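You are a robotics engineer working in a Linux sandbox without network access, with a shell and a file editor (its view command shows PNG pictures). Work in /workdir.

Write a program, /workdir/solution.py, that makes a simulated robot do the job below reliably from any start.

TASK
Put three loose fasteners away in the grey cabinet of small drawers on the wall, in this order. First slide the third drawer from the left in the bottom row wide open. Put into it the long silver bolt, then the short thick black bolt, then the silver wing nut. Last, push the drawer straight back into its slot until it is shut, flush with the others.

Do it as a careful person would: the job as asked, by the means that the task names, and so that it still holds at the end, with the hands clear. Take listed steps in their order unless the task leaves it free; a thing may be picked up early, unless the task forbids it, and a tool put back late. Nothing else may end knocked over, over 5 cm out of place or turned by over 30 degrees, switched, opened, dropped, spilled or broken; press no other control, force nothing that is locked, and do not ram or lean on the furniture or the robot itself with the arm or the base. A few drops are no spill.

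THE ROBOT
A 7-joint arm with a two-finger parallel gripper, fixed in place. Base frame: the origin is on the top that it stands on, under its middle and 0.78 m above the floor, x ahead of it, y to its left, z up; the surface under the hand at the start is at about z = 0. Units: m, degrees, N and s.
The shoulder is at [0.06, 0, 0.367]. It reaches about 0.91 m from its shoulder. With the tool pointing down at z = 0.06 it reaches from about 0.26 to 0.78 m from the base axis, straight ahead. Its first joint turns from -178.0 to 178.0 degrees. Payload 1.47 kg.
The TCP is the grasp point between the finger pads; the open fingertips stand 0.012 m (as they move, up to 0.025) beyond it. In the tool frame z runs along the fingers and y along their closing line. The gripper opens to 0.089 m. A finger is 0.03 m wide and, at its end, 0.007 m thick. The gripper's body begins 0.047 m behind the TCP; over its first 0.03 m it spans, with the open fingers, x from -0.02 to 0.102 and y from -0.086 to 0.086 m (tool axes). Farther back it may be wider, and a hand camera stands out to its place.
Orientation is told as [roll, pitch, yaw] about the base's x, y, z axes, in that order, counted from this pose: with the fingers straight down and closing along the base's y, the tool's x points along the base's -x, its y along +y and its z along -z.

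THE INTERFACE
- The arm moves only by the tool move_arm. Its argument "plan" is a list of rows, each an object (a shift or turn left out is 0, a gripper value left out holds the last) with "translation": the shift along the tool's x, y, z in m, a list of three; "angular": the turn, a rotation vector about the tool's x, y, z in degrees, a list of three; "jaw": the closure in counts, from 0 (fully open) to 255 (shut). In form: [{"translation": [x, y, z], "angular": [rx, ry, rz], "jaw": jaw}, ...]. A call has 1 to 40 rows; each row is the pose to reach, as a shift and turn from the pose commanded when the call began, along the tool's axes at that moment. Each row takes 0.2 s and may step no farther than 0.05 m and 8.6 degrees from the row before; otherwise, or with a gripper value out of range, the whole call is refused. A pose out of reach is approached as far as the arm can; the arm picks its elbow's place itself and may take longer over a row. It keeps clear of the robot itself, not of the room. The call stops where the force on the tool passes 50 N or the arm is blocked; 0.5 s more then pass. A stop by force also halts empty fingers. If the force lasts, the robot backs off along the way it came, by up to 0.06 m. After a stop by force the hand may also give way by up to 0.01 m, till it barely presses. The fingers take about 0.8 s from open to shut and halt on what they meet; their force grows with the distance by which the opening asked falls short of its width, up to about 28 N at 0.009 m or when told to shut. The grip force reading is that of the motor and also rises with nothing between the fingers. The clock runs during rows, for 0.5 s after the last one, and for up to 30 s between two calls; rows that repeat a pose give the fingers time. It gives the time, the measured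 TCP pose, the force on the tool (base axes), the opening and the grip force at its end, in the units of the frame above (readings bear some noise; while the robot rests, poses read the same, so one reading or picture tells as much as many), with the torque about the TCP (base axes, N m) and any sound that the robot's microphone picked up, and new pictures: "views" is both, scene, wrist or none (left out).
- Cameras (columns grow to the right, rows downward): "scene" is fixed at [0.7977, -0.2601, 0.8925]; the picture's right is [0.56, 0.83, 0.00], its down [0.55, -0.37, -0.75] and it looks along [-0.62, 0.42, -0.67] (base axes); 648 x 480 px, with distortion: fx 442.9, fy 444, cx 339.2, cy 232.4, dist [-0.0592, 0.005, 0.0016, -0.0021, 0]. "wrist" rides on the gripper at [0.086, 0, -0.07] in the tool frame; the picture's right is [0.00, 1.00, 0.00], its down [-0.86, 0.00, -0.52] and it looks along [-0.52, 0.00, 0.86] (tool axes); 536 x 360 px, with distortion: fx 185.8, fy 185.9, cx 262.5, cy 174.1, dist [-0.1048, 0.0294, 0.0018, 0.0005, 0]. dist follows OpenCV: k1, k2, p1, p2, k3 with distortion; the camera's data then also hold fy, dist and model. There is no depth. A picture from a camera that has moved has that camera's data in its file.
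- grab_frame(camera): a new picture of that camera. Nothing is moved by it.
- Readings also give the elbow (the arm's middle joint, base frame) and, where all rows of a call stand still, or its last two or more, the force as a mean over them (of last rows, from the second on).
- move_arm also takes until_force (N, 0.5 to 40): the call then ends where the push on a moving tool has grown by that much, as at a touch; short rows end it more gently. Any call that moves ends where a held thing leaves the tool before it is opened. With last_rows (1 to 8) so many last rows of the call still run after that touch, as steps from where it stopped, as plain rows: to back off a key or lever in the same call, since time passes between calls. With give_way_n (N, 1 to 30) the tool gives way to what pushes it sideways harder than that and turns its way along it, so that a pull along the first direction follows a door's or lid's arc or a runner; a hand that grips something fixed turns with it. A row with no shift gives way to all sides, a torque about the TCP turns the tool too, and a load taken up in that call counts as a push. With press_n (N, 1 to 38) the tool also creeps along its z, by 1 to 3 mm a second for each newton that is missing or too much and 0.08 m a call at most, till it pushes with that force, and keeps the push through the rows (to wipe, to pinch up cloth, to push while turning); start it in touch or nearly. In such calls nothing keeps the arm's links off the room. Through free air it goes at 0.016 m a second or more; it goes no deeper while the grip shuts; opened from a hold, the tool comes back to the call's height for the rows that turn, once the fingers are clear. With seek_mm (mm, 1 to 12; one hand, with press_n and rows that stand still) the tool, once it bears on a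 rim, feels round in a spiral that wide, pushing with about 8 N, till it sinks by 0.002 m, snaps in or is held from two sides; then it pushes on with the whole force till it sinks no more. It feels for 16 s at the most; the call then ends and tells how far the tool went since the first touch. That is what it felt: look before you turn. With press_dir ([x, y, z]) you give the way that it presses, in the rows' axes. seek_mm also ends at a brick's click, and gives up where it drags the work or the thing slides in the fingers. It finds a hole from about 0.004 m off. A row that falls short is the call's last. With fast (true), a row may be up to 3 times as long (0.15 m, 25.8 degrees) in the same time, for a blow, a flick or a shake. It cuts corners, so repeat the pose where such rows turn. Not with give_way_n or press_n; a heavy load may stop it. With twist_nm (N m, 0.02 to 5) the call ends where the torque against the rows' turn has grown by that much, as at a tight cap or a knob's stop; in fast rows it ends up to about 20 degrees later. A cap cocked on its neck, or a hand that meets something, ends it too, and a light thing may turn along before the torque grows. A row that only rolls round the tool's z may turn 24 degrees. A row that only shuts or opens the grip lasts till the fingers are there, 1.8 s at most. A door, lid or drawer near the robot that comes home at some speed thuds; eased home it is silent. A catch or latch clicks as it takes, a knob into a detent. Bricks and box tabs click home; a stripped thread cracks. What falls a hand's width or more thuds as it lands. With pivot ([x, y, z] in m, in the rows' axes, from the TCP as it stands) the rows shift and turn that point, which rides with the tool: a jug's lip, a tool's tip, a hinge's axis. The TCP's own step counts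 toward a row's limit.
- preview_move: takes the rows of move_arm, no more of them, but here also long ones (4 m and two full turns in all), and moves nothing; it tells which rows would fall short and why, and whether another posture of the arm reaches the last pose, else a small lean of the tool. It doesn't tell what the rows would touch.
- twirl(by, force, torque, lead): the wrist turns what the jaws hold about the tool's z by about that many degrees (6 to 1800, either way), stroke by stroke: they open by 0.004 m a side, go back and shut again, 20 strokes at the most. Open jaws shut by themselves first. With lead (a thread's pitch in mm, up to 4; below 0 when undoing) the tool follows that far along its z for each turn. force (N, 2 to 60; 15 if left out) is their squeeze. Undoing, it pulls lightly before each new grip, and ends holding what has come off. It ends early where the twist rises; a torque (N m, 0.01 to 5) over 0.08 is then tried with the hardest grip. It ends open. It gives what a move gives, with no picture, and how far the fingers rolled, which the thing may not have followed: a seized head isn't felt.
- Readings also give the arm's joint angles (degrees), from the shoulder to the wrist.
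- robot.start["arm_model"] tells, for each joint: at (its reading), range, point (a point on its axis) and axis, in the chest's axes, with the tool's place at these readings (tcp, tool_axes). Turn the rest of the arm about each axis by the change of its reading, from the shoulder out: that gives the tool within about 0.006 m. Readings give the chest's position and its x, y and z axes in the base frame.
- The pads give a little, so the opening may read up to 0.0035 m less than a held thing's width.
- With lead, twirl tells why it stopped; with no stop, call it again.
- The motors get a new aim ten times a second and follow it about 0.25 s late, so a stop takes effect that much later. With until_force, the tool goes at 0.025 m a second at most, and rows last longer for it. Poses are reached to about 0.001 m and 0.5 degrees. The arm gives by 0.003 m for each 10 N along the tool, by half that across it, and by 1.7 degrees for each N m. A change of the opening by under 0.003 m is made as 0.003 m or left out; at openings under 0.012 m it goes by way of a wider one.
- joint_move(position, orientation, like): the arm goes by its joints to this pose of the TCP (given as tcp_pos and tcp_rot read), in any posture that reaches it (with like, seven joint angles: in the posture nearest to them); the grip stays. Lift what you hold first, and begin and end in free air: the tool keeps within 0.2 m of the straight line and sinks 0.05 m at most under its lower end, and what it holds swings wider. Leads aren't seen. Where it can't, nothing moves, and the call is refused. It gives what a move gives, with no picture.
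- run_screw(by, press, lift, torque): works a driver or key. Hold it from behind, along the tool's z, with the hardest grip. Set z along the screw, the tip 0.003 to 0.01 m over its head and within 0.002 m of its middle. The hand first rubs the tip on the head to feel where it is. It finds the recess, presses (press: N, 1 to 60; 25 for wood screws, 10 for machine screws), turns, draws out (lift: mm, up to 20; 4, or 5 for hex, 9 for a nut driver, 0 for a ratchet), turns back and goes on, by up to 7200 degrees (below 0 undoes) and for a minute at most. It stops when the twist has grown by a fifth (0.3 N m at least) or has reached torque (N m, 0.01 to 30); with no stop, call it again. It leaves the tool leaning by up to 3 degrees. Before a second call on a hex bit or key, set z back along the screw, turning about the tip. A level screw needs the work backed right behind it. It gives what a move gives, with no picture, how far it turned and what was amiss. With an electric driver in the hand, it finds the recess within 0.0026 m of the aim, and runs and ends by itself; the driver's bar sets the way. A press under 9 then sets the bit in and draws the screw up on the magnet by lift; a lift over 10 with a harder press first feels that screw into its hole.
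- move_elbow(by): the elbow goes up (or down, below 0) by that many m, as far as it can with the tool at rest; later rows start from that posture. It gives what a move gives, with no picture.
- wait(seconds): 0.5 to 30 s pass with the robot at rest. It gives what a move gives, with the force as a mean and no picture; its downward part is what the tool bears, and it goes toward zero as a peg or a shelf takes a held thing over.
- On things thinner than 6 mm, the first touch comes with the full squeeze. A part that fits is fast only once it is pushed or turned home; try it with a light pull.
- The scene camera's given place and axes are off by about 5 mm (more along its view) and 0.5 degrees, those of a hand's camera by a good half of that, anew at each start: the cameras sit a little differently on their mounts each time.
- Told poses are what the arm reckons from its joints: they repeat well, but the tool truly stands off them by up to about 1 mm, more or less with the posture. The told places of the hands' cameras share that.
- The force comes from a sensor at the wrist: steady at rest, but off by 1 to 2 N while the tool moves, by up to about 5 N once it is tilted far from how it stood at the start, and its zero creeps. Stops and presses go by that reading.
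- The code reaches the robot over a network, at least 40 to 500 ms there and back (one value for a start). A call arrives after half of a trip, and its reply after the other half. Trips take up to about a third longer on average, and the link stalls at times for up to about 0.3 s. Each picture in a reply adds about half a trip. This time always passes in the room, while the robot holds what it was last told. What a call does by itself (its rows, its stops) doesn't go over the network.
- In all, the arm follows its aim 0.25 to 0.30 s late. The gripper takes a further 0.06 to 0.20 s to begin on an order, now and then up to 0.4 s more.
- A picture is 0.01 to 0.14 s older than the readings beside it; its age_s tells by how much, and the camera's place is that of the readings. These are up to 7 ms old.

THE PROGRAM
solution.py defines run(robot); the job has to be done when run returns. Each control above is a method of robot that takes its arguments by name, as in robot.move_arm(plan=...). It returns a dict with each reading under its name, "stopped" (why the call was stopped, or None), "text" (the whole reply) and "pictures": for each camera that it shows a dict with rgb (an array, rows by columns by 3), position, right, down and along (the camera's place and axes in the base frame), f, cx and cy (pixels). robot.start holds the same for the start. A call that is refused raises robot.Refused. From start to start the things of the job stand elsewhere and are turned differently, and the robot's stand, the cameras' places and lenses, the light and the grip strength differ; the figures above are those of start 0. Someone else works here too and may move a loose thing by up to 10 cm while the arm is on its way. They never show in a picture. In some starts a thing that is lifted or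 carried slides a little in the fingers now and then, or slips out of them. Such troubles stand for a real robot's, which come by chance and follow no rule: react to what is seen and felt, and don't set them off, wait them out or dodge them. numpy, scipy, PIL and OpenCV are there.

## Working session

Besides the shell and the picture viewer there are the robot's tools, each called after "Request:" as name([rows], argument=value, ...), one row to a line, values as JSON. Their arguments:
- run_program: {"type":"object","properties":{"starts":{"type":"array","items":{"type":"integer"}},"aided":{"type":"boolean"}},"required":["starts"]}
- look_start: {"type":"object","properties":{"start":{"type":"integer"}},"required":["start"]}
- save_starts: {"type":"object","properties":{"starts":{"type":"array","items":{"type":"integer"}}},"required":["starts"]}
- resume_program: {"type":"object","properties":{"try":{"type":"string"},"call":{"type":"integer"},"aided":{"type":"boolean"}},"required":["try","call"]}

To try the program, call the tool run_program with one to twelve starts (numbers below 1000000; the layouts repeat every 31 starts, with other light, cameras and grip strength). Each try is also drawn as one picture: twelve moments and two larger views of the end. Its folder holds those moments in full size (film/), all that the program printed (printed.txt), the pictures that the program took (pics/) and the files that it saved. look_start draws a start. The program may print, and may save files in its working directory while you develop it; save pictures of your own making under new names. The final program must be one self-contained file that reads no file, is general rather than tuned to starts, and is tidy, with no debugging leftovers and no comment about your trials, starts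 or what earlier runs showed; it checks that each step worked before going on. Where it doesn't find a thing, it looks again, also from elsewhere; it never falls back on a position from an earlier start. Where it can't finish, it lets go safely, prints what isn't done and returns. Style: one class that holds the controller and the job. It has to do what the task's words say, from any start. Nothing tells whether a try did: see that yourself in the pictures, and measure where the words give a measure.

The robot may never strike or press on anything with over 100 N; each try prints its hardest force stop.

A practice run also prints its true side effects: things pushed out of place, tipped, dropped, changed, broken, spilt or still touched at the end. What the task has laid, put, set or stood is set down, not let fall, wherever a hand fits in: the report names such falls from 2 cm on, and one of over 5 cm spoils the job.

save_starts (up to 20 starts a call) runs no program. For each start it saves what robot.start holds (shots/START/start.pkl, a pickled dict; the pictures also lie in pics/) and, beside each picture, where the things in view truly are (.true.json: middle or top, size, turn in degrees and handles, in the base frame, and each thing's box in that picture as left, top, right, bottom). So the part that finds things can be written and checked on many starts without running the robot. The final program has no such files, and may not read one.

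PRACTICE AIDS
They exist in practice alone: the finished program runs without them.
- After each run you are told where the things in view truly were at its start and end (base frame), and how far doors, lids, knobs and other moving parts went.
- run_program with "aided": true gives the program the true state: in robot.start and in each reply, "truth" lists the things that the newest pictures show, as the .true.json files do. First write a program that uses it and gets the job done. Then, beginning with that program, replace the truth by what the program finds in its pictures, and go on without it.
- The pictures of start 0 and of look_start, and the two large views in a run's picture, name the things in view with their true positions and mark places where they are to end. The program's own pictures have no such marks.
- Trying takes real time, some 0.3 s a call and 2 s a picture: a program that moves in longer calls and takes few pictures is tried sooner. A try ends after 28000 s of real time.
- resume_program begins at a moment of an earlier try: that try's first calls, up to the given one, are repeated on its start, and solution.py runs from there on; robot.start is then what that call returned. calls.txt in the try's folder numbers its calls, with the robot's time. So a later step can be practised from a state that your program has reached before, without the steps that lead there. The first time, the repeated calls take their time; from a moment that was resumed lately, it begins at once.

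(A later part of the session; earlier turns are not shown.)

```bash
cd /workdir; sed -n 1,400p core.py
```

```text
"""Put a long bolt, a black bolt and a wing nut away in a drawer of the wall cabinet.

Poses are kept in the cabinet frame once the cabinet is found: the origin lies on the bench
under the front of the shut drawer, x runs to the right, y into the wall and z up (m, rad).
"""
from collections import namedtuple
from contextlib import suppress
from functools import partial
from itertools import islice, product

import cv2
import numpy as np
from scipy.ndimage import uniform_filter1d
from scipy.spatial.transform import Rotation, Slerp

# The hand and the robot's stand (base frame).
FINGERS_DOWN = np.diag([-1.0, 1.0, -1.0])
FULL_OPENING = 0.0888
TIP = 0.025
FINGER_ROWS = 26
SHOULDER = np.array([0.06, 0.0, 0.0])
PLATE = np.array([[-0.135, -0.135, 0.1], [0.14, -0.135, 0.1], [0.14, 0.205, 0.1], [-0.135, 0.205, 0.1]])
HAND_BOXES = np.array([[[-0.016, -0.056, -0.075], [0.016, 0.056, -0.02]],
                       [[-0.032, -0.04, -0.2], [0.032, 0.04, -0.047]],
                       [[-0.057, -0.02, -0.13], [0.108, 0.02, -0.06]]])
TILTS = (0, 4, 8, 12, 17, 23, 30)
SKEWS = (0, 15, -15, 30, -30, 45, -45)

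# The cabinet: four by four drawers, each with a flat tab.
COLUMN, ROW, LOWEST_SHELF = 0.097, 0.073, 0.219
TARGET_COLUMN = 2
TAB_HEIGHT, TAB_WIDTH, TAB_TOUCH = 0.264, 0.056, -0.047
TRAVEL, DRAWER_FLOOR = 0.125, 0.232

# The bench and its clear front strip (x, y from and to), and places from which they are seen.
BENCH = np.array([[-0.35, -0.64], [0.48, -0.21]])
CLEAR_STRIP = np.array([[-0.35, -0.64], [0.48, -0.35]])
SURVEYS = ((0.08, -0.49, 0.25), (0.26, -0.47, 0.2), (-0.08, -0.47, 0.2))
OVERVIEWS = ((-0.06, -0.32, 0.25), (0.14, -0.32, 0.25), (0.08, -0.49, 0.25))
LYING = 0.008

# rods: from, to, radius and corners along the fastener's heading (mm); reach: how far its middle
# may lie from its most striking part (mm); opening and shifts: how wide and where along it the
# fingers come down; span: the widest grip that is still good; spot: y and lean of the hand
# where it is set down in the drawer.
FASTENERS = {
    'long bolt': dict(rods=((-29, -22, 8, 6), (-22, 29, 4.3, 10)), reach=30, opening=0.036,
                      shifts=(0.005, -0.004, 0.014, 0.022), span=0.016, spot=(-0.046, 16)),
    'black bolt': dict(rods=((-16, 0, 9.5, 6), (0, 16, 5.7, 10)), reach=18, opening=0.044,
                       shifts=(0, -0.012, 0.01), span=0.037, spot=(-0.097, 2)),
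    'wing nut': dict(reach=18, opening=0.036, shifts=(0, -0.01, 0.01), span=0.026, spot=(-0.075, 8)),
}
WING = ((5, 2), (5, 8), (12, 18), (17, 19), (19, 15), (17, 10))

Sighting = namedtuple('Sighting', 'score place heading view')
Grasp = namedtuple('Grasp', 'heading pos rot opening')


class Job:
    def __init__(self, robot):
        self.robot = robot
        self.state = robot.start
        self.origin, self.axes = np.zeros(3), np.eye(3)
        self.loose = list(FASTENERS)
        self.contents = self.grasp = None
        self.overviews = {}
        self.doubtful, self.failed = [], []
        model = robot.start['arm_model']
        chest = np.array(robot.start['chest position'])
        self.model_angles = np.radians(model['at'])
        self.limits = np.radians(model['range'])
        self.model_points = np.array(model['point']) + chest
        self.model_axes = np.array(model['axis'])
        self.model_tcp = np.array(model['tcp']) + chest
        self.model_tool = Rotation.from_matrix(np.array(model['tool_axes']).T).as_matrix()

    # ---------------------------------------------------------------- readings

    @property
    def pos(self):
        return self.axes.T @ (self.state['tcp_pos'] - self.origin)

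    @property
    def rot(self):
        turn = Rotation.from_euler('xyz', self.state['tcp_rot'], degrees=True)
        return self.axes.T @ turn.as_matrix() @ FINGERS_DOWN

    @property
    def joints(self):
        return np.radians(self.state['joint angles'])

    @property
    def width(self):
        return self.state['width']

    @property
    def holding(self):
        return self.width > 0.003 and self.state['gripper_force'] > 8

    @property
    def shoulder(self):
        return self.axes.T @ (SHOULDER - self.origin)

    # ---------------------------------------------------------------- kinematics

    @staticmethod
    def turn(axis, angle):
        return Rotation.from_rotvec(np.multiply(axis, angle)).as_matrix()

    def downward(self, heading, lean=(0.0, 0.0)):
        """Fingers down, the camera's side towards heading, the tips swung out by lean."""
        return (self.turn([lean[1], -lean[0], 0], 1) @ self.turn([0, 0, 1], heading + np.pi)
                @ FINGERS_DOWN)

    def facing(self, pitch=10):
        """Fingers towards the wall and pitch degrees down, the camera on top."""
        return self.downward(np.pi / 2, (0, np.radians(90 - pitch)))

    def forward(self, joints):
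        """The tool's place and axes, and each joint's point and axis."""
        turns = Rotation.from_rotvec(self.model_axes * (joints - self.model_angles)[:, None])
        rot, shift = self.axes.T, -self.axes.T @ self.origin
        points, axes = [], []
        for point, axis, turn in zip(self.model_points, self.model_axes, turns.as_matrix()):
            points.append(rot @ point + shift)
            axes.append(rot @ axis)
            rot, shift = rot @ turn, shift + rot @ (point - turn @ point)
        return rot @ self.model_tcp + shift, rot @ self.model_tool, np.array(points), np.array(axes)

    def inverse(self, pos, rot, joints):
        """The joint angles near the given ones that reach a pose, or None."""
        for _ in range(60):
            at, held, points, axes = self.forward(joints)
            error = np.r_[pos - at, 0.3 * Rotation.from_matrix(rot @ held.T).as_rotvec()]
            if np.linalg.norm(error) < 3e-4:
                return joints
            jacobian = np.vstack([np.cross(axes, at - points).T, 0.3 * axes.T])
            step = jacobian.T @ np.linalg.solve(jacobian @ jacobian.T + 4e-4 * np.eye(6), error)
            joints = np.clip(joints + step * min(1, 0.4 / np.abs(step).max()),
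                             self.limits[:, 0] + 0.04, self.limits[:, 1] - 0.04)
        return None

    def posture(self, pos, rot):
        """Joint angles for a pose, with the elbow up and the arm turned towards it."""
        out = self.axes @ (pos - self.shoulder)
        azimuth = np.arctan2(out[1], out[0])
        if rot[2, 2] > -0.6:
            return self.inverse(pos, rot, np.array([azimuth, 0, 0, 2, 1.5, 1.2, -2.3]))
        camera_side = self.axes @ rot[:, 0]
        roll = self.wrap(azimuth - np.arctan2(camera_side[1], camera_side[0]))
        return self.inverse(pos, rot, np.array([azimuth, 0.3, 0, 2, 0, 0.8, roll]))

    @staticmethod
    def wrap(angle):
        return (angle + np.pi) % (2 * np.pi) - np.pi

    # ---------------------------------------------------------------- moves

    def jaw(self, opening):
        return int(np.clip(round(255 * (1 - opening / FULL_OPENING)), 0, 255))

    def grip(self, opening):
        self.state = self.robot.move_arm(plan=[{'jaw': self.jaw(opening)}])

    def rows(self, places, turns):
        angles = (Rotation.from_matrix(self.rot.T) * turns).as_rotvec(degrees=True)
        return [{'translation': shift.tolist(), 'angular': angle.tolist()}
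                for shift, angle in zip((places - self.pos) @ self.rot, angles)]

    def move(self, *poses, step=0.035, opening=None, **guards):
        """Go straight from pose to pose, easing in and out. False if stopped or short."""
        places = np.array([self.pos] + [pos for pos, _ in poses])
        turns = Rotation.from_matrix([self.rot] + [rot for _, rot in poses])
        lengths = np.maximum(np.linalg.norm(np.diff(places, axis=0), axis=1) / step,
                             (turns[:-1].inv() * turns[1:]).magnitude() / 0.125)
        marks = np.r_[0, np.cumsum(lengths + 1e-3)]
        paces = np.cumsum(np.r_[0.5, np.ones(int(marks[-1])), 0.5, 0.15, 0])
        times = np.minimum(paces / paces[-1] * marks[-1], marks[-1])
        places = np.column_stack([np.interp(times, marks, along) for along in places.T])
        turns = Slerp(marks, turns)(times)
        for part in np.array_split(np.arange(len(times)), (len(times) + 39) // 40):
            plan = self.rows(places[part], turns[part])
            if opening is not None:
                plan[0]['jaw'] = self.jaw(opening)
            self.state = self.robot.move_arm(plan=plan, **guards)
            if self.state['stopped'] or np.linalg.norm(self.pos - places[part[-1]]) > 0.01:
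                return False
        return True

    def touch(self, *poses, step=0.002, force=3):
        """Go slowly through the poses till something is felt. False if nothing was."""
        self.move(*poses, step=step, until_force=force)
        return bool(self.state['stopped'])

    def shift(self, x=0.0, y=0.0, z=0.0, **options):
        return self.move((self.pos + [x, y, z], self.rot), **options)

    def swing(self, pos, rot, joints=None):
        """Go to a pose in free air by the joints. False if the arm can't."""
        pos = np.asarray(pos, float)
        joints = self.posture(pos, rot) if joints is None else joints
        if joints is None:
            return False
        angles = Rotation.from_matrix(self.axes @ rot @ FINGERS_DOWN).as_euler('xyz', degrees=True)
        try:
            self.state = self.robot.joint_move(position=(self.origin + self.axes @ pos).tolist(),
                                               orientation=angles.tolist(),
                                               like=np.degrees(joints).tolist())
        except self.robot.Refused:
            return False
        return not self.state['stopped']

    @staticmethod
    def require(condition, trouble):
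        if not condition:
            raise RuntimeError(trouble)

    # ---------------------------------------------------------------- pictures

    def look(self, camera='wrist', hide_fingers=False):
        """A new picture, freed of distortion, with its camera's data in the present frame."""
        picture = self.robot.grab_frame(camera=camera)['pictures'][camera]
        rgb, cx, cy = np.array(picture['rgb'], np.float32), picture['cx'], picture['cy']
        if hide_fingers:
            rgb[int(cy) + FINGER_ROWS:] = np.nan
        lens = np.array([[picture['f'], 0, cx], [0, picture.get('fy', picture['f']), cy], [0, 0, 1]])
        padded = lens + [[0, 0, 60], [0, 0, 60], [0, 0, 0]]
        distortion = np.array(picture.get('dist', np.zeros(5)), float)
        maps = cv2.initUndistortRectifyMap(lens, distortion, None, padded,
                                           (rgb.shape[1] + 120, rgb.shape[0] + 120), cv2.CV_32FC1)
        axes = np.array([picture['right'], picture['down'], picture['along']]) @ self.axes
        return dict(rgb=cv2.remap(rgb, *maps, cv2.INTER_CUBIC, borderValue=[np.nan] * 3).clip(0, 255),
                    matrix=padded @ axes, place=self.axes.T @ (picture['position'] - self.origin))

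    @staticmethod
    def level_view(view, image, corner, column_step, row_step, size):
        """What the picture shows on a level plane; nan where it shows nothing."""
        plane = view['matrix'] @ np.c_[column_step, row_step, corner - view['place']]
        return cv2.warpPerspective(image, plane, size, flags=cv2.INTER_LINEAR | cv2.WARP_INVERSE_MAP,
                                   borderValue=[np.nan] * 3)

    def top_view(self, view, corner, size):
        """A level patch as seen from above, one pixel to a millimetre."""
        return self.level_view(view, view['rgb'], corner, [0.001, 0, 0], [0, 0.001, 0], size)

    def match_grid(self, view, yaws, centre, across, depth, cell=24, thicken=1):
        """Search for the dark grid of the cabinet's front, upright and near its known height.

        For each yaw the picture is cut into level slices around centre. Gives the best
        score, its yaw and the place of the target drawer's front.
        """
        grey = cv2.erode(view['rgb'].mean(2), np.ones((thicken, thicken)))
        grey = np.log(cv2.GaussianBlur(grey, (0, 0), 0.75 + 0.25 * thicken) + 8)
        dx, dy, side = COLUMN / cell, 1.5 * COLUMN / cell, cell // 8
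        depths = np.arange(*depth, dy)
        size = (int((across[1] - across[0]) / dx) + 4 * cell, len(depths))
        count = size[0] - 4 * cell
        heights = LOWEST_SHELF + ROW / 6 * np.arange(-1, 26)

        def groove(before, middle, after):
            return np.nan_to_num(np.clip((np.minimum(before, after) - middle) / 0.08, -1, 1))

        best = (-1.0, 0.0, centre)
        for yaw, rise in product(yaws, (-0.004, 0, 0.004)):
            right, inward, _ = self.turn([0, 0, 1], yaw).T
            corner = centre + right * (across[0] - (TARGET_COLUMN + 0.5) * COLUMN) + inward * depth[0]
            slices = np.array([self.level_view(view, grey, corner + [0, 0, z], right * dx, inward * dy, size)
                               for z in heights + rise])
            level = (groove(slices[0:25:6], slices[1:26:6], slices[2:27:6]).mean(0)
                     - groove(slices[3:22:6], slices[4:23:6], slices[5:24:6]).clip(0).mean(0))
            level = uniform_filter1d(level, 4 * cell)[:, 2 * cell:2 * cell + count]
            fronts = slices[[k for k in range(24) if k % 6 >= 3]]
            fronts = np.pad(fronts, ((0, 0), (0, 0), (side, side)), constant_values=np.nan)
            grooves = groove(fronts[..., :-2 * side], fronts[..., side:-side], fronts[..., 2 * side:])
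            lines, marks = grooves.mean(0), grooves.clip(0).mean(0)
            upright = sum(weight * lines[:, k * cell:k * cell + count]
                          for k, weight in enumerate((0.5, 1, 1, 1, 0.5))) / 4
            upright -= np.mean([marks[:, k * cell // 6:k * cell // 6 + count]
                                for k in range(24) if k % 6 in (2, 3, 4)], axis=0)
            score = (level + upright + np.minimum(level, upright)) / 3
            score[depths < (view['place'] - centre) @ inward + 0.08] = -1
            row, column = np.unravel_index(score.argmax(), score.shape)
            if score[row, column] > best[0]:
                place = centre + right * (across[0] + dx * column) + inward * depths[row]
                best = (score[row, column], yaw, place)
        return best

    def set_frame(self, yaw, place):
        self.origin = self.origin + self.axes @ place
        self.axes = self.axes @ self.turn([0, 0, 1], yaw)

    # ---------------------------------------------------------------- the cabinet

    def turn_aloft(self, azimuth):
        """Turn about the stand with the arm folded high, clear of the cabinet and the wall."""
        joints = np.radians([np.clip(np.degrees(azimuth), -90, 100), -28, 0, 113, 0, 63, -165])
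        return self.swing(*self.forward(joints)[:2], joints)

    def find_cabinet(self):
        """Look round till the cabinet is made out, then turn towards it and see it again."""
        def search(*cameras):
            return max((self.match_grid(self.look(camera), np.radians(np.arange(-180, 180, 3)),
                                        SHOULDER, (-0.6, 0.7), (0.3, 0.8)) for camera in cameras),
                       key=lambda found: found[0])

        self.shift(z=max(0, 0.6 - self.pos[2]))
        score, _, guess = search('scene')
        for elsewhere in np.radians([45, -10, 95, 20, -60, -35, 70, 0]):
            if score > 0.1 and self.turn_aloft(np.arctan2(guess[1], guess[0] - SHOULDER[0])):
                score, yaw, place = search('wrist', 'scene')
                if score > 0.15 and np.linalg.norm(place - guess) < 0.25:
                    self.set_frame(yaw, place)
                    return
            self.turn_aloft(elsewhere)
            score, _, guess = search('wrist', 'scene')
        raise RuntimeError('the cabinet was not found')

    def face_drawer(self):
        """Turn aside so as to come down clear of the cabinet, and fix its frame from close by."""
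        joints = self.posture(np.array([0, -0.18, 0.36]), self.facing(15))
        self.require(joints is not None and self.turn_aloft(joints[0] - 0.17), 'the cabinet is out of reach')
        for height in (0.36, 0.39, 0.34, 0.42):
            self.require(self.swing((0, -0.18, height), self.facing(15)), 'the cabinet is out of reach')
            score, yaw, place = self.match_grid(self.look(), np.radians(np.arange(-8, 9)), np.zeros(3),
                                                (-0.25, 0.25), (-0.08, 0.08), cell=48, thicken=3)
            if score < 0.2:
                continue
            self.set_frame(yaw, place)
            if np.linalg.norm(place) < 0.04:
                return
        raise RuntimeError('the drawer was not made out')

    def tab_pose(self, y):
        return np.array([0, y, TAB_HEIGHT]), self.facing()

    def pinches_tab(self):
        return abs(self.width - TAB_WIDTH) < 0.004

    def open_drawer(self):
        """Feel where the shut drawer's tab ends, pinch it by its sides and draw it to the stop.

        The pinched tab draws the hand onto the drawer's middle line, which fixes the frame.
        """
        self.move(self.tab_pose(TAB_TOUCH - 0.045), self.tab_pose(TAB_TOUCH - 0.022), opening=0)
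        self.require(self.touch(self.tab_pose(TAB_TOUCH + 0.018)), "the drawer's tab was not felt")
        self.set_frame(0, np.array([0, self.pos[1] - TAB_TOUCH, 0]))
        self.shift(y=-0.012)
        for _ in range(4):
            self.grip(TAB_WIDTH + 0.022)
            self.touch(self.tab_pose(-0.030), step=0.008, force=4)
            self.grip(0)
            self.require(self.pinches_tab(), "the drawer's tab was not caught")
            aside = self.pos[0]
            self.set_frame(0, np.array([aside, 0, 0]))
            if abs(aside) < 0.0025:
                break
        start = self.pos[1]
        self.move(self.tab_pose(start - TRAVEL + 0.008), step=0.01)
        self.set_frame(np.arctan2(self.pos[0], start - self.pos[1]), np.zeros(3))
        self.touch(self.tab_pose(start - TRAVEL - 0.01), step=0.0015, force=6)
        opened = start - self.pos[1] > TRAVEL - 0.006 and self.pinches_tab()
        self.grip(TAB_WIDTH + 0.02)
        self.move((self.pos + [0, -0.035, 0], self.facing()), (np.array([0, -0.2, 0.36]), self.facing(25)))
        self.require(opened, 'the drawer did not open')

    def shut_drawer(self):
        """Push the drawer home by its tab, till the tab is felt where it was at first."""
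        self.require(self.swing((0, -0.21, 0.36), self.facing(25)), 'the drawer is out of reach')
        drawn_out = TAB_TOUCH - TRAVEL
        self.move(self.tab_pose(drawn_out - 0.03), self.tab_pose(drawn_out - 0.01), opening=0)
        self.move(self.tab_pose(TAB_TOUCH - 0.008), step=0.008)
        for force in (5, 15, 30):
            self.touch(self.tab_pose(TAB_TOUCH + 0.012), step=0.0015, force=force)
            gap = TAB_TOUCH - self.pos[1]
            if gap < 0.001:
                break
        self.move(self.tab_pose(TAB_TOUCH - 0.05), (np.array([0, -0.18, 0.36]), self.facing(15)))
        self.require(gap < 0.001, 'the drawer stands out by %.0f mm' % (1000 * gap))

    def over_drawer(self, y=-0.24, z=0.345, tilt=8):
        return np.array([0, y, z]), self.downward(-np.pi / 2, (0, np.radians(tilt)))

    def drawer_gain(self):
        """Look into the open drawer; gives the area that changed since the last look (mm2)."""
        self.move(self.over_drawer(-0.082), opening=FULL_OPENING)
        floor = self.top_view(self.look(), np.array([-0.032, -0.118, DRAWER_FLOOR + LYING]), (64, 118))
        floor = np.log(cv2.GaussianBlur(floor.mean(2), (0, 0), 1.2) + 8)
        change = floor - (floor if self.contents is None else self.contents)
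        self.contents = floor
        self.move(self.over_drawer())
        return np.sum(abs(change - np.nanmedian(change)) > 0.15)

    # ---------------------------------------------------------------- seeing the fasteners

    @staticmethod
    def disc(size):
        return cv2.getStructuringElement(cv2.MORPH_ELLIPSE, (size, size))

    @staticmethod
    def solids(name):
```

```bash
cd /workdir; sed -n 400,800p core.py
```

```text
    def solids(name):
        """A lying fastener as convex solids (mm), each with how much it stands out."""
        def ring(radius, corners):
            angles = 2 * np.pi / corners * np.arange(corners)
            return radius * np.c_[np.cos(angles), np.sin(angles)]

        if name != 'wing nut':
            return [([[x, y, 8 + z] for x in ends for y, z in ring(radius, corners)], 1)
                    for *ends, radius, corners in FASTENERS[name]['rods']]
        wings = [([[side * x, y, z] for x, z in WING for y in (-1.1, 1.1)], 0.6) for side in (1, -1)]
        return wings + [([[x, y, z] for z in (low, 8) for x, y in ring(radius, 12)], shade)
                        for low, radius, shade in ((0, 6.2, 0.5), (8, 6.2, 1), (8, 2.8, 0.1))]

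    def silhouette(self, name, heading, eye):
        """A fastener in a top view taken from eye (mm from it), and a mask with a margin."""
        shape, mask = np.zeros((2, 85, 85), np.uint8)
        for corners, shade in self.solids(name):
            corners = corners @ self.turn([0, 0, 1], heading).T
            seen = eye[:2] + (corners[:, :2] - eye[:2]) * (eye[2] - 1000 * LYING) / (eye[2] - corners[:, 2:])
            hull = cv2.convexHull(np.int32(np.round(16 * (seen + 42))))
            cv2.fillConvexPoly(shape, hull, int(255 * shade), shift=4)
            cv2.fillConvexPoly(mask, hull, 1, shift=4)
        return (cv2.GaussianBlur(np.float32(shape) / 255, (0, 0), np.linalg.norm(eye) / 230),
                np.float32(cv2.dilate(mask, self.disc(17))))

    def novelty(self, top, earlier):
        """How far each pixel of a top view belongs to a small thing that wasn't there earlier."""
        now, then = (np.log(cv2.GaussianBlur(image, (0, 0), 1) + 10) for image in (top, earlier))
        small = np.maximum(*(cv2.morphologyEx(np.nan_to_num(now), hat, self.disc(23))
                             for hat in (cv2.MORPH_TOPHAT, cv2.MORPH_BLACKHAT)))
        now -= np.nanmedian(now - then, axis=(0, 1))
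        change = np.maximum(now - cv2.dilate(then, None), cv2.erode(then, None) - now)
        void = np.isnan(change + then).any(2) | (top[..., 1] > 1.6 * top[..., 0])
        return 70 * np.where(void, 0, np.minimum(change, small).clip(0, 0.85).max(2))

    @staticmethod
    def contrast(top, name):
        """How far each pixel of a top view is black, or silver, rather than green like the bench."""
        green = top[..., 1] > 1.15 * top[..., 0]
        bench = np.median(top[green], axis=0) if green.any() else np.full(3, 50, np.float32)
        red, green, blue = cv2.split(np.where(np.isnan(top), bench, top) / bench[1])
        return 75 * red - 100 * green if name == 'black bolt' else 50 * np.sqrt(np.minimum(red, blue) + 0.2)

    def relief(self, view, name, corner, size):
        """A top view and how far each pixel stands out, from an earlier view if there is one."""
        top = self.top_view(view, corner, size)
        if 'earlier' in view:
            tint = self.novelty(top, self.top_view(view['earlier'], corner, size))
        else:
            tint = self.contrast(top, name)
        smooth = cv2.GaussianBlur(tint, (0, 0), 2)
        grounds = (cv2.morphologyEx(smooth, cv2.MORPH_OPEN, np.ones(box)) for box in ((35, 35), (1, 81)))
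        return np.nan_to_num(top), tint - np.maximum(*grounds)

    def fit(self, view, name, near):
        """Fit a fastener's silhouette near a place. Gives the score, place and heading."""
        reach = FASTENERS[name]['reach']
        top, relief = (image[58 - reach:reach - 58, 58 - reach:reach - 58]
                       for image in self.relief(view, name, near + [-0.1, -0.1, LYING], (201, 201)))

        def match(heading):
            shape, mask = self.silhouette(name, heading, 1000 * (view['place'] - near))
            scores = cv2.matchTemplate(relief, shape, cv2.TM_CCOEFF_NORMED, mask=mask)
            _, score, _, corner = cv2.minMaxLoc(np.nan_to_num(scores, posinf=0))
            return score, corner, heading, shape, mask

        best = max(map(match, np.radians(np.arange(0, 360, 12))), key=lambda found: found[0])
        score, (x, y), heading, shape, mask = max(map(match, best[2] + np.radians([-6, -3, 0, 3, 6])),
                                                  key=lambda found: found[0])
        relief, top = relief[y:y + 85, x:x + 85], top[y:y + 85, x:x + 85]
        place = near + np.array([x - reach, y - reach, 0]) / 1000
        inner, outer = shape > 0.6 * shape.max(), (mask > 0) & (shape < 0.05)
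        colour, around = top[inner].mean(0) + 1, top[outer]
        colourless = 0.88 < colour[1] / colour[0] < 1.38
        score *= colourless * min(1, (relief[inner].mean() - relief[outer].mean()) / 15)
        if 'earlier' not in view:
            past_edge = place[1] + (np.nonzero(outer)[0] - 42) / 1000 < BENCH[0, 1] + 0.03
            on_bench = np.mean((around[:, 1] > 1.15 * around[:, 0]) | past_edge)
            shade = colour[1] / (np.median(around[:, 1]) + 1)
            right_shade = shade < 0.82 if name == 'black bolt' else shade > 1.2
            score *= right_shade * np.clip(2 * on_bench - 0.8, 0, 1)
        return Sighting(score, place, heading, view)

    def under_plate(self, place):
        x, y, _ = self.origin + self.axes @ place
        return PLATE[0, 0] < x < PLATE[2, 0] and PLATE[0, 1] < y < PLATE[2, 1]

    def spot(self, view, name, area, least=0.6):
        """The best sighting of a fastener that the picture gives within an area, or None."""
        corner, size = np.r_[area[0] - 0.05, 0], np.int32(1000 * (area[1] - area[0]) + 100)
        relief = cv2.GaussianBlur(self.relief(view, name, corner + [0, 0, LYING], tuple(size))[1], (0, 0), 4)
        summits = (relief == cv2.dilate(relief, np.ones((31, 31)))) & (relief > 7)
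        peaks = np.argwhere(summits[50:-50, 50:-50]) + 50
        plain = {key: view[key] for key in view if key != 'earlier'}
        sightings = []
        for row, column in sorted(peaks, key=lambda at: -relief[tuple(at)])[:12]:
            near = corner + [column / 1000, row / 1000, 0]
            if self.under_plate(near):
                continue
            seen = self.fit(view, name, near)
            doubts = sum(np.linalg.norm((seen.place - at)[:2]) < 0.02 for at in self.doubtful)
            weight = seen.score - 0.08 * doubts
            if weight > least and all(self.fit(plain, other, near).score < max(0.65, seen.score)
                                      for other in self.loose if other != name):
                sightings.append(seen._replace(score=weight))
        return max(sightings, key=lambda seen: seen.score, default=None)

    def survey(self, places):
        """Look down on the bench from one place after another; gives each place with its picture."""
        self.grip(FULL_OPENING)
        for x, y, height in places:
            pose = self.above(np.array([x, y, 0]), -np.pi / 2, height)
            if pose and self.swing(*pose):
                yield (x, y, height), self.look(hide_fingers=True)

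    def search(self, name, places, area, least=0.6):
        """The first sighting of a fastener within an area from any of the places, or None."""
        sightings = (self.spot(view, name, area, least) for _, view in self.survey(places))
        return next(filter(None, sightings), None)

    def search_changes(self, name):
        """Find a fallen fastener as what is new on the bench, and its height by the lines of sight."""
        views = (dict(view, earlier=self.overviews[at]) for at, view in self.survey(self.overviews))
        sightings = list(filter(None, (self.spot(view, name, BENCH, least=0.45) for view in views)))
        if not sightings:
            return None
        best = max(sightings, key=lambda seen: seen.score)
        heights = np.arange(0, 0.03, 0.002)[:, None]
        tracks = np.array([seen.place + (seen.view['place'] - seen.place) * heights / seen.view['place'][2]
                           for seen in sightings if np.linalg.norm(seen.place - best.place) < 0.03])
        return best._replace(place=tracks[:, tracks.var(0).sum(1).argmin()].mean(0))

    def look_closely(self, name, place):
        area = np.clip(place[:2] + [[-0.12], [0.12]], *CLEAR_STRIP)
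        return self.spot(self.look(hide_fingers=True), name, area)

    # ---------------------------------------------------------------- moving the fasteners

    def leaning(self, pos, heading, tilt):
        """Fingers down, but leant along the arm to help with a place very near or very far."""
        out = (pos - self.shoulder)[:2]
        distance = np.linalg.norm(out)
        return self.downward(heading, out / distance * np.radians(tilt) * (1 if distance > 0.45 else -1))

    def easy(self, pos, rot):
        joints = self.posture(pos, rot)
        return joints is not None and 35 < np.degrees(joints[3]) < 176 and abs(joints[6]) < 2.9

    def above(self, pos, heading, distance=0.1):
        """The most upright pose that points at pos from a distance and is reached with ease, or None."""
        turns = (self.leaning(pos, heading, tilt) for tilt in TILTS)
        poses = ((pos - distance * rot[:, 2], rot) for rot in turns)
        return next((pose for pose in poses if self.easy(*pose)), None)

    def plate_clearance(self, pos, rot):
        """The gap between the hand and the rim of the plate that the robot stands on."""
        rim = np.linspace(PLATE, np.roll(PLATE, 1, axis=0), 60).reshape(-1, 3)
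        rim = ((np.vstack([rim, rim - [0, 0, 0.02]]) - self.origin) @ self.axes - pos) @ rot
        return min(np.linalg.norm(rim - np.clip(rim, *box), axis=1).min() for box in HAND_BOXES)

    def grasp_cost(self, grasp, seen, occupied):
        """How awkward a grasp is: lopsided, a long turn away, with the camera over the clutter,
        near the robot's plate, with the fingertips on other things, or like one that has failed."""
        heading, pos, rot, opening = grasp
        over_clutter = max(0, 0.11 * rot[1, 0] + min(0, pos[1] - CLEAR_STRIP[1, 1] + 0.02))
        if over_clutter > 0.05:
            return np.inf
        tips = [[x, side * (opening / 2 + y), TIP - LYING]
                for x, y, side in product((-0.012, 0, 0.012), (0, 0.005, 0.01), (1, -1))]
        columns, rows, _ = np.int32(1000 * (pos + tips @ rot.T - seen.place) + 80.5).T
        repeats = sum(np.linalg.norm(pos - other.pos) + abs(opening - other.opening)
                      + 0.02 * abs(np.sin(heading - other.heading)) < 0.006 for other in self.failed)
        return (70 * rot[2, 1] ** 2 + 0.3 * np.sin(heading) - 0.3 * rot[:, 0] @ self.rot[:, 0]
                + 60 * over_clutter + 400 * max(0, 0.01 - self.plate_clearance(pos, rot))
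                + 12 * max(0, occupied[rows, columns].mean() - 0.06) + 1.5 * repeats)

    def grasps(self, name, seen):
        """The ways to take a fastener that the arm reaches, the plainest and least awkward first."""
        kind, options = FASTENERS[name], []
        top = self.top_view(seen.view, seen.place + [-0.08, -0.08, LYING], (161, 161))
        red, green, _ = cv2.split(cv2.GaussianBlur(top, (0, 0), 1.5))
        occupied = green < 1.12 * red
        along = self.turn([0, 0, 1], seen.heading)[:, 0]
        for flip, askew, tilt, shift, wider in product((0, np.pi), np.radians(SKEWS), TILTS,
                                                       kind['shifts'], (0, 0.01, -0.012)):
            heading, opening = seen.heading + flip + askew, kind['opening'] + wider + 0.02 * abs(askew)
            rot = self.leaning(seen.place, heading, tilt)
            droop = (opening / 2 + 0.007) * abs(rot[2, 1]) + 0.011 * abs(rot[2, 0])
            pos = seen.place + shift * along + [0, 0, LYING] - (TIP + droop - LYING) * rot[:, 2]
            grasp = Grasp(heading, pos, rot, opening)
            oddness = tilt / 10 + 4 * abs(askew) + 80 * abs(wider) + 80 * abs(shift - kind['shifts'][0])
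            options.append((oddness + self.grasp_cost(grasp, seen, occupied), grasp))
        options.sort(key=lambda option: option[0])
        return (grasp for cost, grasp in options if cost < np.inf and self.easy(grasp.pos, grasp.rot))

    @staticmethod
    def short_of(grasp, distance):
        return grasp.pos - distance * grasp.rot[:, 2], grasp.rot

    def hover(self, grasp):
        """A pose over a grasp, or before it, where the hand has room to turn; or None."""
        return self.above(np.minimum(grasp.pos, [np.inf, CLEAR_STRIP[1, 1], np.inf]), grasp.heading, 0.125)

    def close_to(self, pos, rot):
        return np.linalg.norm(pos - self.pos) < 0.04 and self.rot[:, 0] @ rot[:, 0] > -0.2

    def choices(self, name, seen, nearest_first):
        """The best grasps, each with its hover pose; those under the hand may be put first."""
        pairs = ((grasp, self.hover(grasp)) for grasp in islice(self.grasps(name, seen), 60))
        pairs = (pair for pair in pairs if pair[1])
        return sorted(pairs, key=lambda pair: not self.close_to(*pair[1])) if nearest_first else pairs

    def in_reach(self, grasp):
        places = np.array([self.short_of(grasp, distance)[0] for distance in (0.08, 0.035, -0.006)])
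        plan = self.rows(places, Rotation.from_matrix([grasp.rot] * 3))
        plan[0]['jaw'] = self.jaw(grasp.opening)
        return 'every row is in reach' in self.robot.preview_move(plan=plan)['text']

    def approach(self, name):
        """Find a fastener, hover over it and look again. Gives the grasp to take it, or None."""
        in_the_clear = self.search(name, SURVEYS, CLEAR_STRIP)
        seen = in_the_clear or self.search_changes(name) or self.search(name, OVERVIEWS, BENCH, least=0.66)
        if seen is None:
            self.require(self.doubtful, 'the %s was not found' % name)
            self.doubtful = []
            return None
        for looks in range(5):
            for grasp, hover in self.choices(name, seen, nearest_first=looks > 1):
                if looks and self.close_to(*hover):
                    if self.in_reach(grasp):
                        return grasp
                elif self.swing(*hover):
                    break
            else:
                return None
            place = seen.place
            seen = self.look_closely(name, place) if in_the_clear else seen
            if seen is None:
                self.doubtful.append(place)
                return None
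        return None

    def descend(self, grasp, opening=None):
        """Feel down along a grasp. False if something is met well before it."""
        self.move(self.short_of(grasp, 0.11), opening=opening)
        if not self.touch(self.short_of(grasp, 0.025), step=0.005, force=5):
            self.touch(self.short_of(grasp, TIP - 0.007 - grasp.pos[2]), step=0.003)
        return self.pos[2] < grasp.pos[2] + 0.007

    def lift(self, grasp):
        clear = self.short_of(grasp, max(0.09, self.pos[2] + 0.01 - grasp.pos[2]))
        return self.move(clear, self.hover(grasp), step=0.025)

    def pick(self, name, grasp):
        """Come down around a fastener, shut the fingers and lift. False if it isn't held then."""
        if self.descend(grasp, grasp.opening):
            self.shift(z=max(0, 1.2 * grasp.opening ** 2 - 0.01 * abs(grasp.rot[2, 1])))
            self.grip(0)
            if not (self.holding and self.width < FASTENERS[name]['span']):
                self.grip(grasp.opening)
        if not self.holding:
            self.doubtful.append(grasp.pos)
            self.failed.append(grasp)
        return self.lift(grasp) and self.holding

    def carry(self, pos, rot):
        """Take the hand to a downward pose, round the stand and turning the way its wrist allows."""
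        roll = self.posture(pos, rot)[6] - self.joints[6]
        heading = np.arctan2(self.rot[1, 0], self.rot[0, 0])
        sweep = self.wrap(np.arctan2(rot[1, 0], rot[0, 0]) - heading + roll) - roll
        start, lean = self.pos, self.rot[:2, 2]
        poses = []
        for part in (0.2, 0.4, 0.6, 0.8):
            place = start + (pos - start) * part
            out = (place - self.shoulder) * [1, 1, 0]
            place += out * max(0, 0.3 / np.linalg.norm(out) - 1)
            poses.append((place, self.downward(heading + sweep * part, lean + (rot[:2, 2] - lean) * part)))
        return self.move(*poses, (pos, rot))

    def set_down(self, y, tilt):
        """Lower the held thing into the drawer. True if it came to bear low enough and was let go."""
        floor = DRAWER_FLOOR + TIP
        entry = self.over_drawer(-0.082, tilt=tilt)
        if not self.move(entry):
            return False
        inside = self.over_drawer(np.clip(y, -0.09, -0.07), floor + 0.03, tilt)
        if not self.touch(inside, self.over_drawer(y, floor + 0.018, tilt), step=0.006):
            self.touch(self.over_drawer(y, floor - 0.006, tilt))
        low = self.pos[2] < floor + 0.025
        laid = low and self.holding
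        if laid:
            self.grip(self.width + 0.0045)
        way_out = [(self.pos + [0, 0, 0.018], self.rot), inside] if low else []
        self.move(*way_out, entry, step=0.012)
        return laid

    def put_back(self, grasp):
        """Lay the held thing down again where it was taken."""
        self.carry(*self.hover(grasp))
        self.descend(grasp)
        self.grip(self.width + 0.012)
        self.lift(grasp)

    def put_away(self, name):
        """Take a fastener to the drawer, anew after each mishap, till it is seen inside."""
        self.doubtful, self.failed = [], []
        for _ in range(14):
            grasp = self.grasp = self.approach(name)
            if grasp is None:
                continue
            if self.pick(name, grasp) and self.carry(*self.over_drawer()):
                laid = False
                for y, tilt in (FASTENERS[name]['spot'], (-0.075, 8)):
                    if self.holding:
                        laid = self.set_down(y, tilt)
                if self.holding:
                    self.move(self.over_drawer())
                elif self.drawer_gain() > (60 if laid else 250):
                    self.loose.remove(name)
                    return
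            if self.holding:
                self.put_back(grasp)
        raise RuntimeError('the %s could not be put away' % name)

    # ---------------------------------------------------------------- the job

    def prepare(self):
        """Find and open the drawer, and note how it and the bench look before anything is moved."""
        self.find_cabinet()
        self.face_drawer()
        self.open_drawer()
        self.require(self.swing(*self.over_drawer()), 'the drawer is out of reach')
        self.drawer_gain()
        self.overviews = dict(self.survey(OVERVIEWS))

    def let_go(self):
        """Lay down or release what the hand still holds, and draw the hand back."""
        if self.holding and self.grasp:
            self.put_back(self.grasp)
        elif self.holding:
            self.grip(self.width + 0.02)
        self.move((self.pos - 0.04 * self.rot[:, 2], self.rot))

    def run(self):
        steps = [('open the drawer', self.prepare),
                 *(('put away the ' + name, partial(self.put_away, name)) for name in FASTENERS),
                 ('shut the drawer', self.shut_drawer)]
        for done, (_, step) in enumerate(steps):
            try:
                step()
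            except (RuntimeError, self.robot.Refused) as trouble:
                print('Stopped: %s. Not done: %s.' % (trouble, ', '.join(label for label, _ in steps[done:])))
                with suppress(self.robot.Refused):
                    self.let_go()
                return


def run(robot):
    Job(robot).run()
```

```bash
cd /workdir; ls runs/028_start179 runs/028_start179/* | head -40; cat t25.py; cat dev.py; cat mk.sh; cat t38.py
```

```text
runs/028_start179/calls.txt
runs/028_start179/dev.txt
runs/028_start179/film.png
runs/028_start179/log.pkl
runs/028_start179/printed.txt
runs/028_start179/solution.py

runs/028_start179:
calls.txt
dev.txt
film.png
log.pkl
printed.txt
solution.py
from lg import *
import core
from mont import mont
np.set_printoptions(suppress=True,linewidth=200,precision=0)
def job(run):
    L=pickle.load(open(f'runs/{run}/log.pkl','rb'))
    class R:
        start=L[0][1]
        def grab_frame(s,camera): return s.rep
    j=core.Job(R()); j.origin,j.axes=L[-1][2]
    return j,L
def view(j,r):
    j.robot.rep=r; return j.look(hide_fingers=True)
def crop(j,v,p,n=100,k=2):
    top=np.nan_to_num(j.top_view(v,np.r_[p[0]/1e3-n/1e3,p[1]/1e3-n/1e3,.008],(2*n+1,2*n+1)))
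    return np.ascontiguousarray((cv2.resize(top,None,fx=k,fy=k,interpolation=cv2.INTER_CUBIC).clip(0,170)[::-1,:,::-1]*1.5).astype(np.uint8))
if __name__=='__main__':
    ims=[]
    j,L=job('015_start31')
    P=[r for t,r,f in L[1:] if r.get('pictures') and 'search_strip' in t]
    for r in P[4:7]:
        v=view(j,r); s=j.spot(v,'long bolt',core.CLEAR_STRIP); print(v['place']*1e3,s and (s.score*100,s.place*1e3))
        ims.append(crop(j,v,(-212,-466)))
    for run,p in (('015_start31',(55,-259)),('015_start26',(150,-330)),('015_start33',(200,-320))):
        j,L=job(run)
        Q=[r for t,r,f in L[1:] if r.get('pictures') and 'search_ch' in t]
        ims.append(crop(j,view(j,Q[1]),p))
    cv2.imwrite('v/a.png',mont(ims,3))


import pickle, time, traceback
LOG = []
def say(*a): LOG.append(' '.join(str(x) for x in a))
class Tap:
    def __init__(s, robot):
        s.r = robot; s.start = robot.start; s.Refused = robot.Refused; s.log = [('start', robot.start, None)]; s.job = None; s.n = 0
        s.truth = {t['name']: t for t in robot.start.get('truth', [])}
    def __getattr__(s, name):
        def call(**k):
            st = [f.name for f in traceback.extract_stack()[:-1]]
            tag = '>'.join([n for n in st[st.index('run') + 2:] if n not in ('move', 'touch', 'shift', 'look', 'swing', '<genexpr>', 'survey', 'put_away', 'run', 'prepare', '<module>')][-2:])
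            s.n += 1
            try: rep = getattr(s.r, name)(**k)
            except s.Refused as e:
                say(s.n, tag, name, 'REFUSED', e); raise
            j = s.job
            s.log.append((tag, rep, (j.origin.copy(), j.axes.copy())))
            for t in rep.get('truth', []): s.truth[t['name']] = t
            if 'tcp_pos' in rep:
                ex = [l for l in rep['text'].split('\n') if (':' not in l or l.startswith('sound')) and not l.startswith('stopped')]
                say('%3d %-24s %s t%.0f' % (s.n, tag, name[0], rep['time_s']), (j.axes.T @ (rep['tcp_pos'] - j.origin) * 1000).round(1), 'F', (j.axes.T @ rep['contact_force']).round(1), 'w%.1f' % (rep['width'] * 1000), np.round(rep['joint angles']).astype(int), 'g%.0f' % rep['gripper_force'], (rep['stopped'] or '').split(';')[0].replace('the force on the tool changed by as much as was asked', 'TOUCH'), ' '.join(ex))
            return rep
        return call
class Dev(Job):
    def err(s, yaw, place):
        d = [t for n, t in s.robot.truth.items() if n.startswith('bottom third') and 'axis' in t]
        if not d: return ''
        d = d[0]; Y = -np.array(d['axis']); C = np.c_[np.cross(Y, [0, 0, 1]), Y, [0, 0, 1]]
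        o = np.array(d['handles'][0]) - np.array(d['axis']) * d['now'] + Y * .013; o[2] = 0
        A = C.T @ s.axes @ s.turn([0, 0, 1], yaw)
        return 'err %s yaw %.2f' % ((C.T @ (s.origin + s.axes @ place - o) * 1000).round(1)[:2], np.degrees(np.arctan2(A[1, 0], A[0, 0])))
    def match_grid(s, *a, **k):
        r = super().match_grid(*a, **k); say('    GRID %.2f' % r[0], s.err(*r[1:])); return r
    def set_frame(s, yaw, place):
        super().set_frame(yaw, place); say('    FRAME', s.err(0, np.zeros(3)))
    def true_pose(s, name):
        t = s.robot.truth.get({'long bolt': 'bolt'}.get(name, name))
        if t is None: return None
        p = s.axes.T @ (t['centre'] - s.origin); p[2] = 0
        return p, np.radians(t['yaw']) - np.arctan2(s.axes[1, 0], s.axes[0, 0])
    def truths(s):
        return [(n[:5], (s.axes.T @ (t['centre'] - s.origin) * 1000).round().astype(int).tolist(), round(t['yaw'] - np.degrees(np.arctan2(s.axes[1, 0], s.axes[0, 0]))), round(t['tilt'])) for n, t in s.robot.truth.items() if n in ('bolt', 'black bolt', 'wing nut')]
    def drawer_gain(s):
        r = super().drawer_gain(); say('    GAIN', r, s.truths()); return r
    def fit(s, view, name, near):
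        r = super().fit(view, name, near); s.fits.append((name[0], round(float(r[0]), 2), (r[1][:2] * 1000).round().astype(int).tolist())); return r
    def error(s, name, r):
        t = s.true_pose(name)
        if not (r and t): return ''
        d = (r.place - t[0]) * 1000; k = 2 if name == 'wing nut' else 1
        return 'err side %.1f along %.1f dh %.0f' % (d @ s.rot[:, 1], d[:2] @ s.rot[:2, 0], np.degrees(s.wrap(k * (r.heading - t[1]))) / k)
    def spot(s, view, name, area, *a, **k):
        s.fits = []; r = super().spot(view, name, area, *a, **k)
        say('    SPOT', name, 'CH' * ('earlier' in view), r and ((r.place[:2] * 1000).round(), round(np.degrees(r.heading))), s.error(name, r), len(s.fits), [f for f in s.fits if f[1] > .3]); return r
    def search_changes(s, name):
        r = super().search_changes(name); say('    CHANGE', name, r and (r.place * 1000).round(), s.error(name, r), [t for t in s.truths() if t[0] == {'long ': 'bolt'}.get(name[:5], name[:5])]); return r
    if DROPS:
        def put_away(s, name):
            s.drops = DROPS[['long bolt', 'black bolt', 'wing nut'].index(name)]; s.name = name; s.rng = np.random.default_rng(int(s.robot.start['tcp_pos'][0] * 1e4) % 1000 + len(name))
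            return super().put_away(name)
        def carry(s, pos, rot):
            if s.drops == 0 or pos[2] < .3: return super().carry(pos, rot)
            s.drops -= 1; a = s.rng.uniform(.05, 1.2); p = s.pos + min(a, 1) * (pos - s.pos) + [0, max(0, a - 1) * .4, 0]
            if super().carry(p, s.downward(-np.pi / 2 + s.rng.uniform(-.8, .8))): s.grip(.05); s.robot.wait(seconds=1.5); say('    DROP', s.name, (p * 1000).round())
            return False
    def pick(s, name, g):
        say('    PICK', name, (g.pos * 1000).round(), round(np.degrees(g.heading)), 'open %.0f' % (g.opening * 1000)); r = super().pick(name, g); say('    HELD', r, '%.1f' % (s.width * 1000)); return r
    def in_reach(s, g):
        r = super().in_reach(g); say('    REACH', r, 'tilt %.0f' % np.degrees(np.arccos(min(1, -g.rot[2, 2]))), 'clear %.3f' % s.plate_clearance(g.pos, g.rot)); return r
def run(robot):
    np.set_printoptions(suppress=True, linewidth=200)
    tap = Tap(robot); job = Dev(tap); tap.job = job
    try: job.run()
    finally:
        pickle.dump(tap.log, open('log.pkl', 'wb')); open('dev.txt', 'w').write('\n'.join(LOG) + '\n')
#!/bin/sh
(cat core.py; echo "DROPS=${1:-0}"; cat dev.py) > solution.py; python3 -c "import solution"
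from t31 import *
import glob,sys
from mont import mont
def load(p):
    d=json.load(open(p)); d['rgb']=cv2.imread(p[:-4]+'png')[...,::-1]; return d
def viewof(j,p,**k):
    pic=load(p); j.robot.grab_frame=lambda camera:{'pictures':{camera:pic}}; return j.look(**k)
def gains(run):
    s=int(run.split('start')[1])%31; j=job(s); j.move=lambda *a,**k:True
    J=sorted(glob.glob(run+'/pics/*_wrist.json'))
    cam=lambda p:j.axes.T@(np.array(json.load(open(p))['position'])-j.origin)
    D=[p for p in J if np.linalg.norm(cam(p)-[0,-.182,.401])<.012]
    G=[]
    for p in D:
        viewof(j,p); G.append(int(j.drawer_gain()))
    return G
if __name__=='__main__':
    ims=[]
    for run,ns in (('022_start80',(41,44,47,54,57,64,67,70)),('022_start87',(95,97,111,113)),('022_start88',(99,101,114,117))):
        j=job(int(run.split('start')[1])%31)
        for n in ns:
            p='runs/%s/pics/%03d_wrist.json'%(run,n)
            v=viewof(j,p,hide_fingers=True); name='long bolt' if '80' in run else 'wing nut'
            j.loose=list(core.FASTENERS) if '80' in run else [name]
            s=j.spot(v,name,core.CLEAR_STRIP)
            print('\n',run,n,'cam',v['place'],s and (round(s.score,2),s.place,round(np.degrees(s.heading))),end='')
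            a=cv2.imread(p[:-4]+'png')[:240,90:440]; cv2.putText(a,run[9:]+':%d'%n,(4,18),0,.6,(0,255,255),2); ims.append(a)
    cv2.imwrite('v/a.png',mont(ims,4))
```

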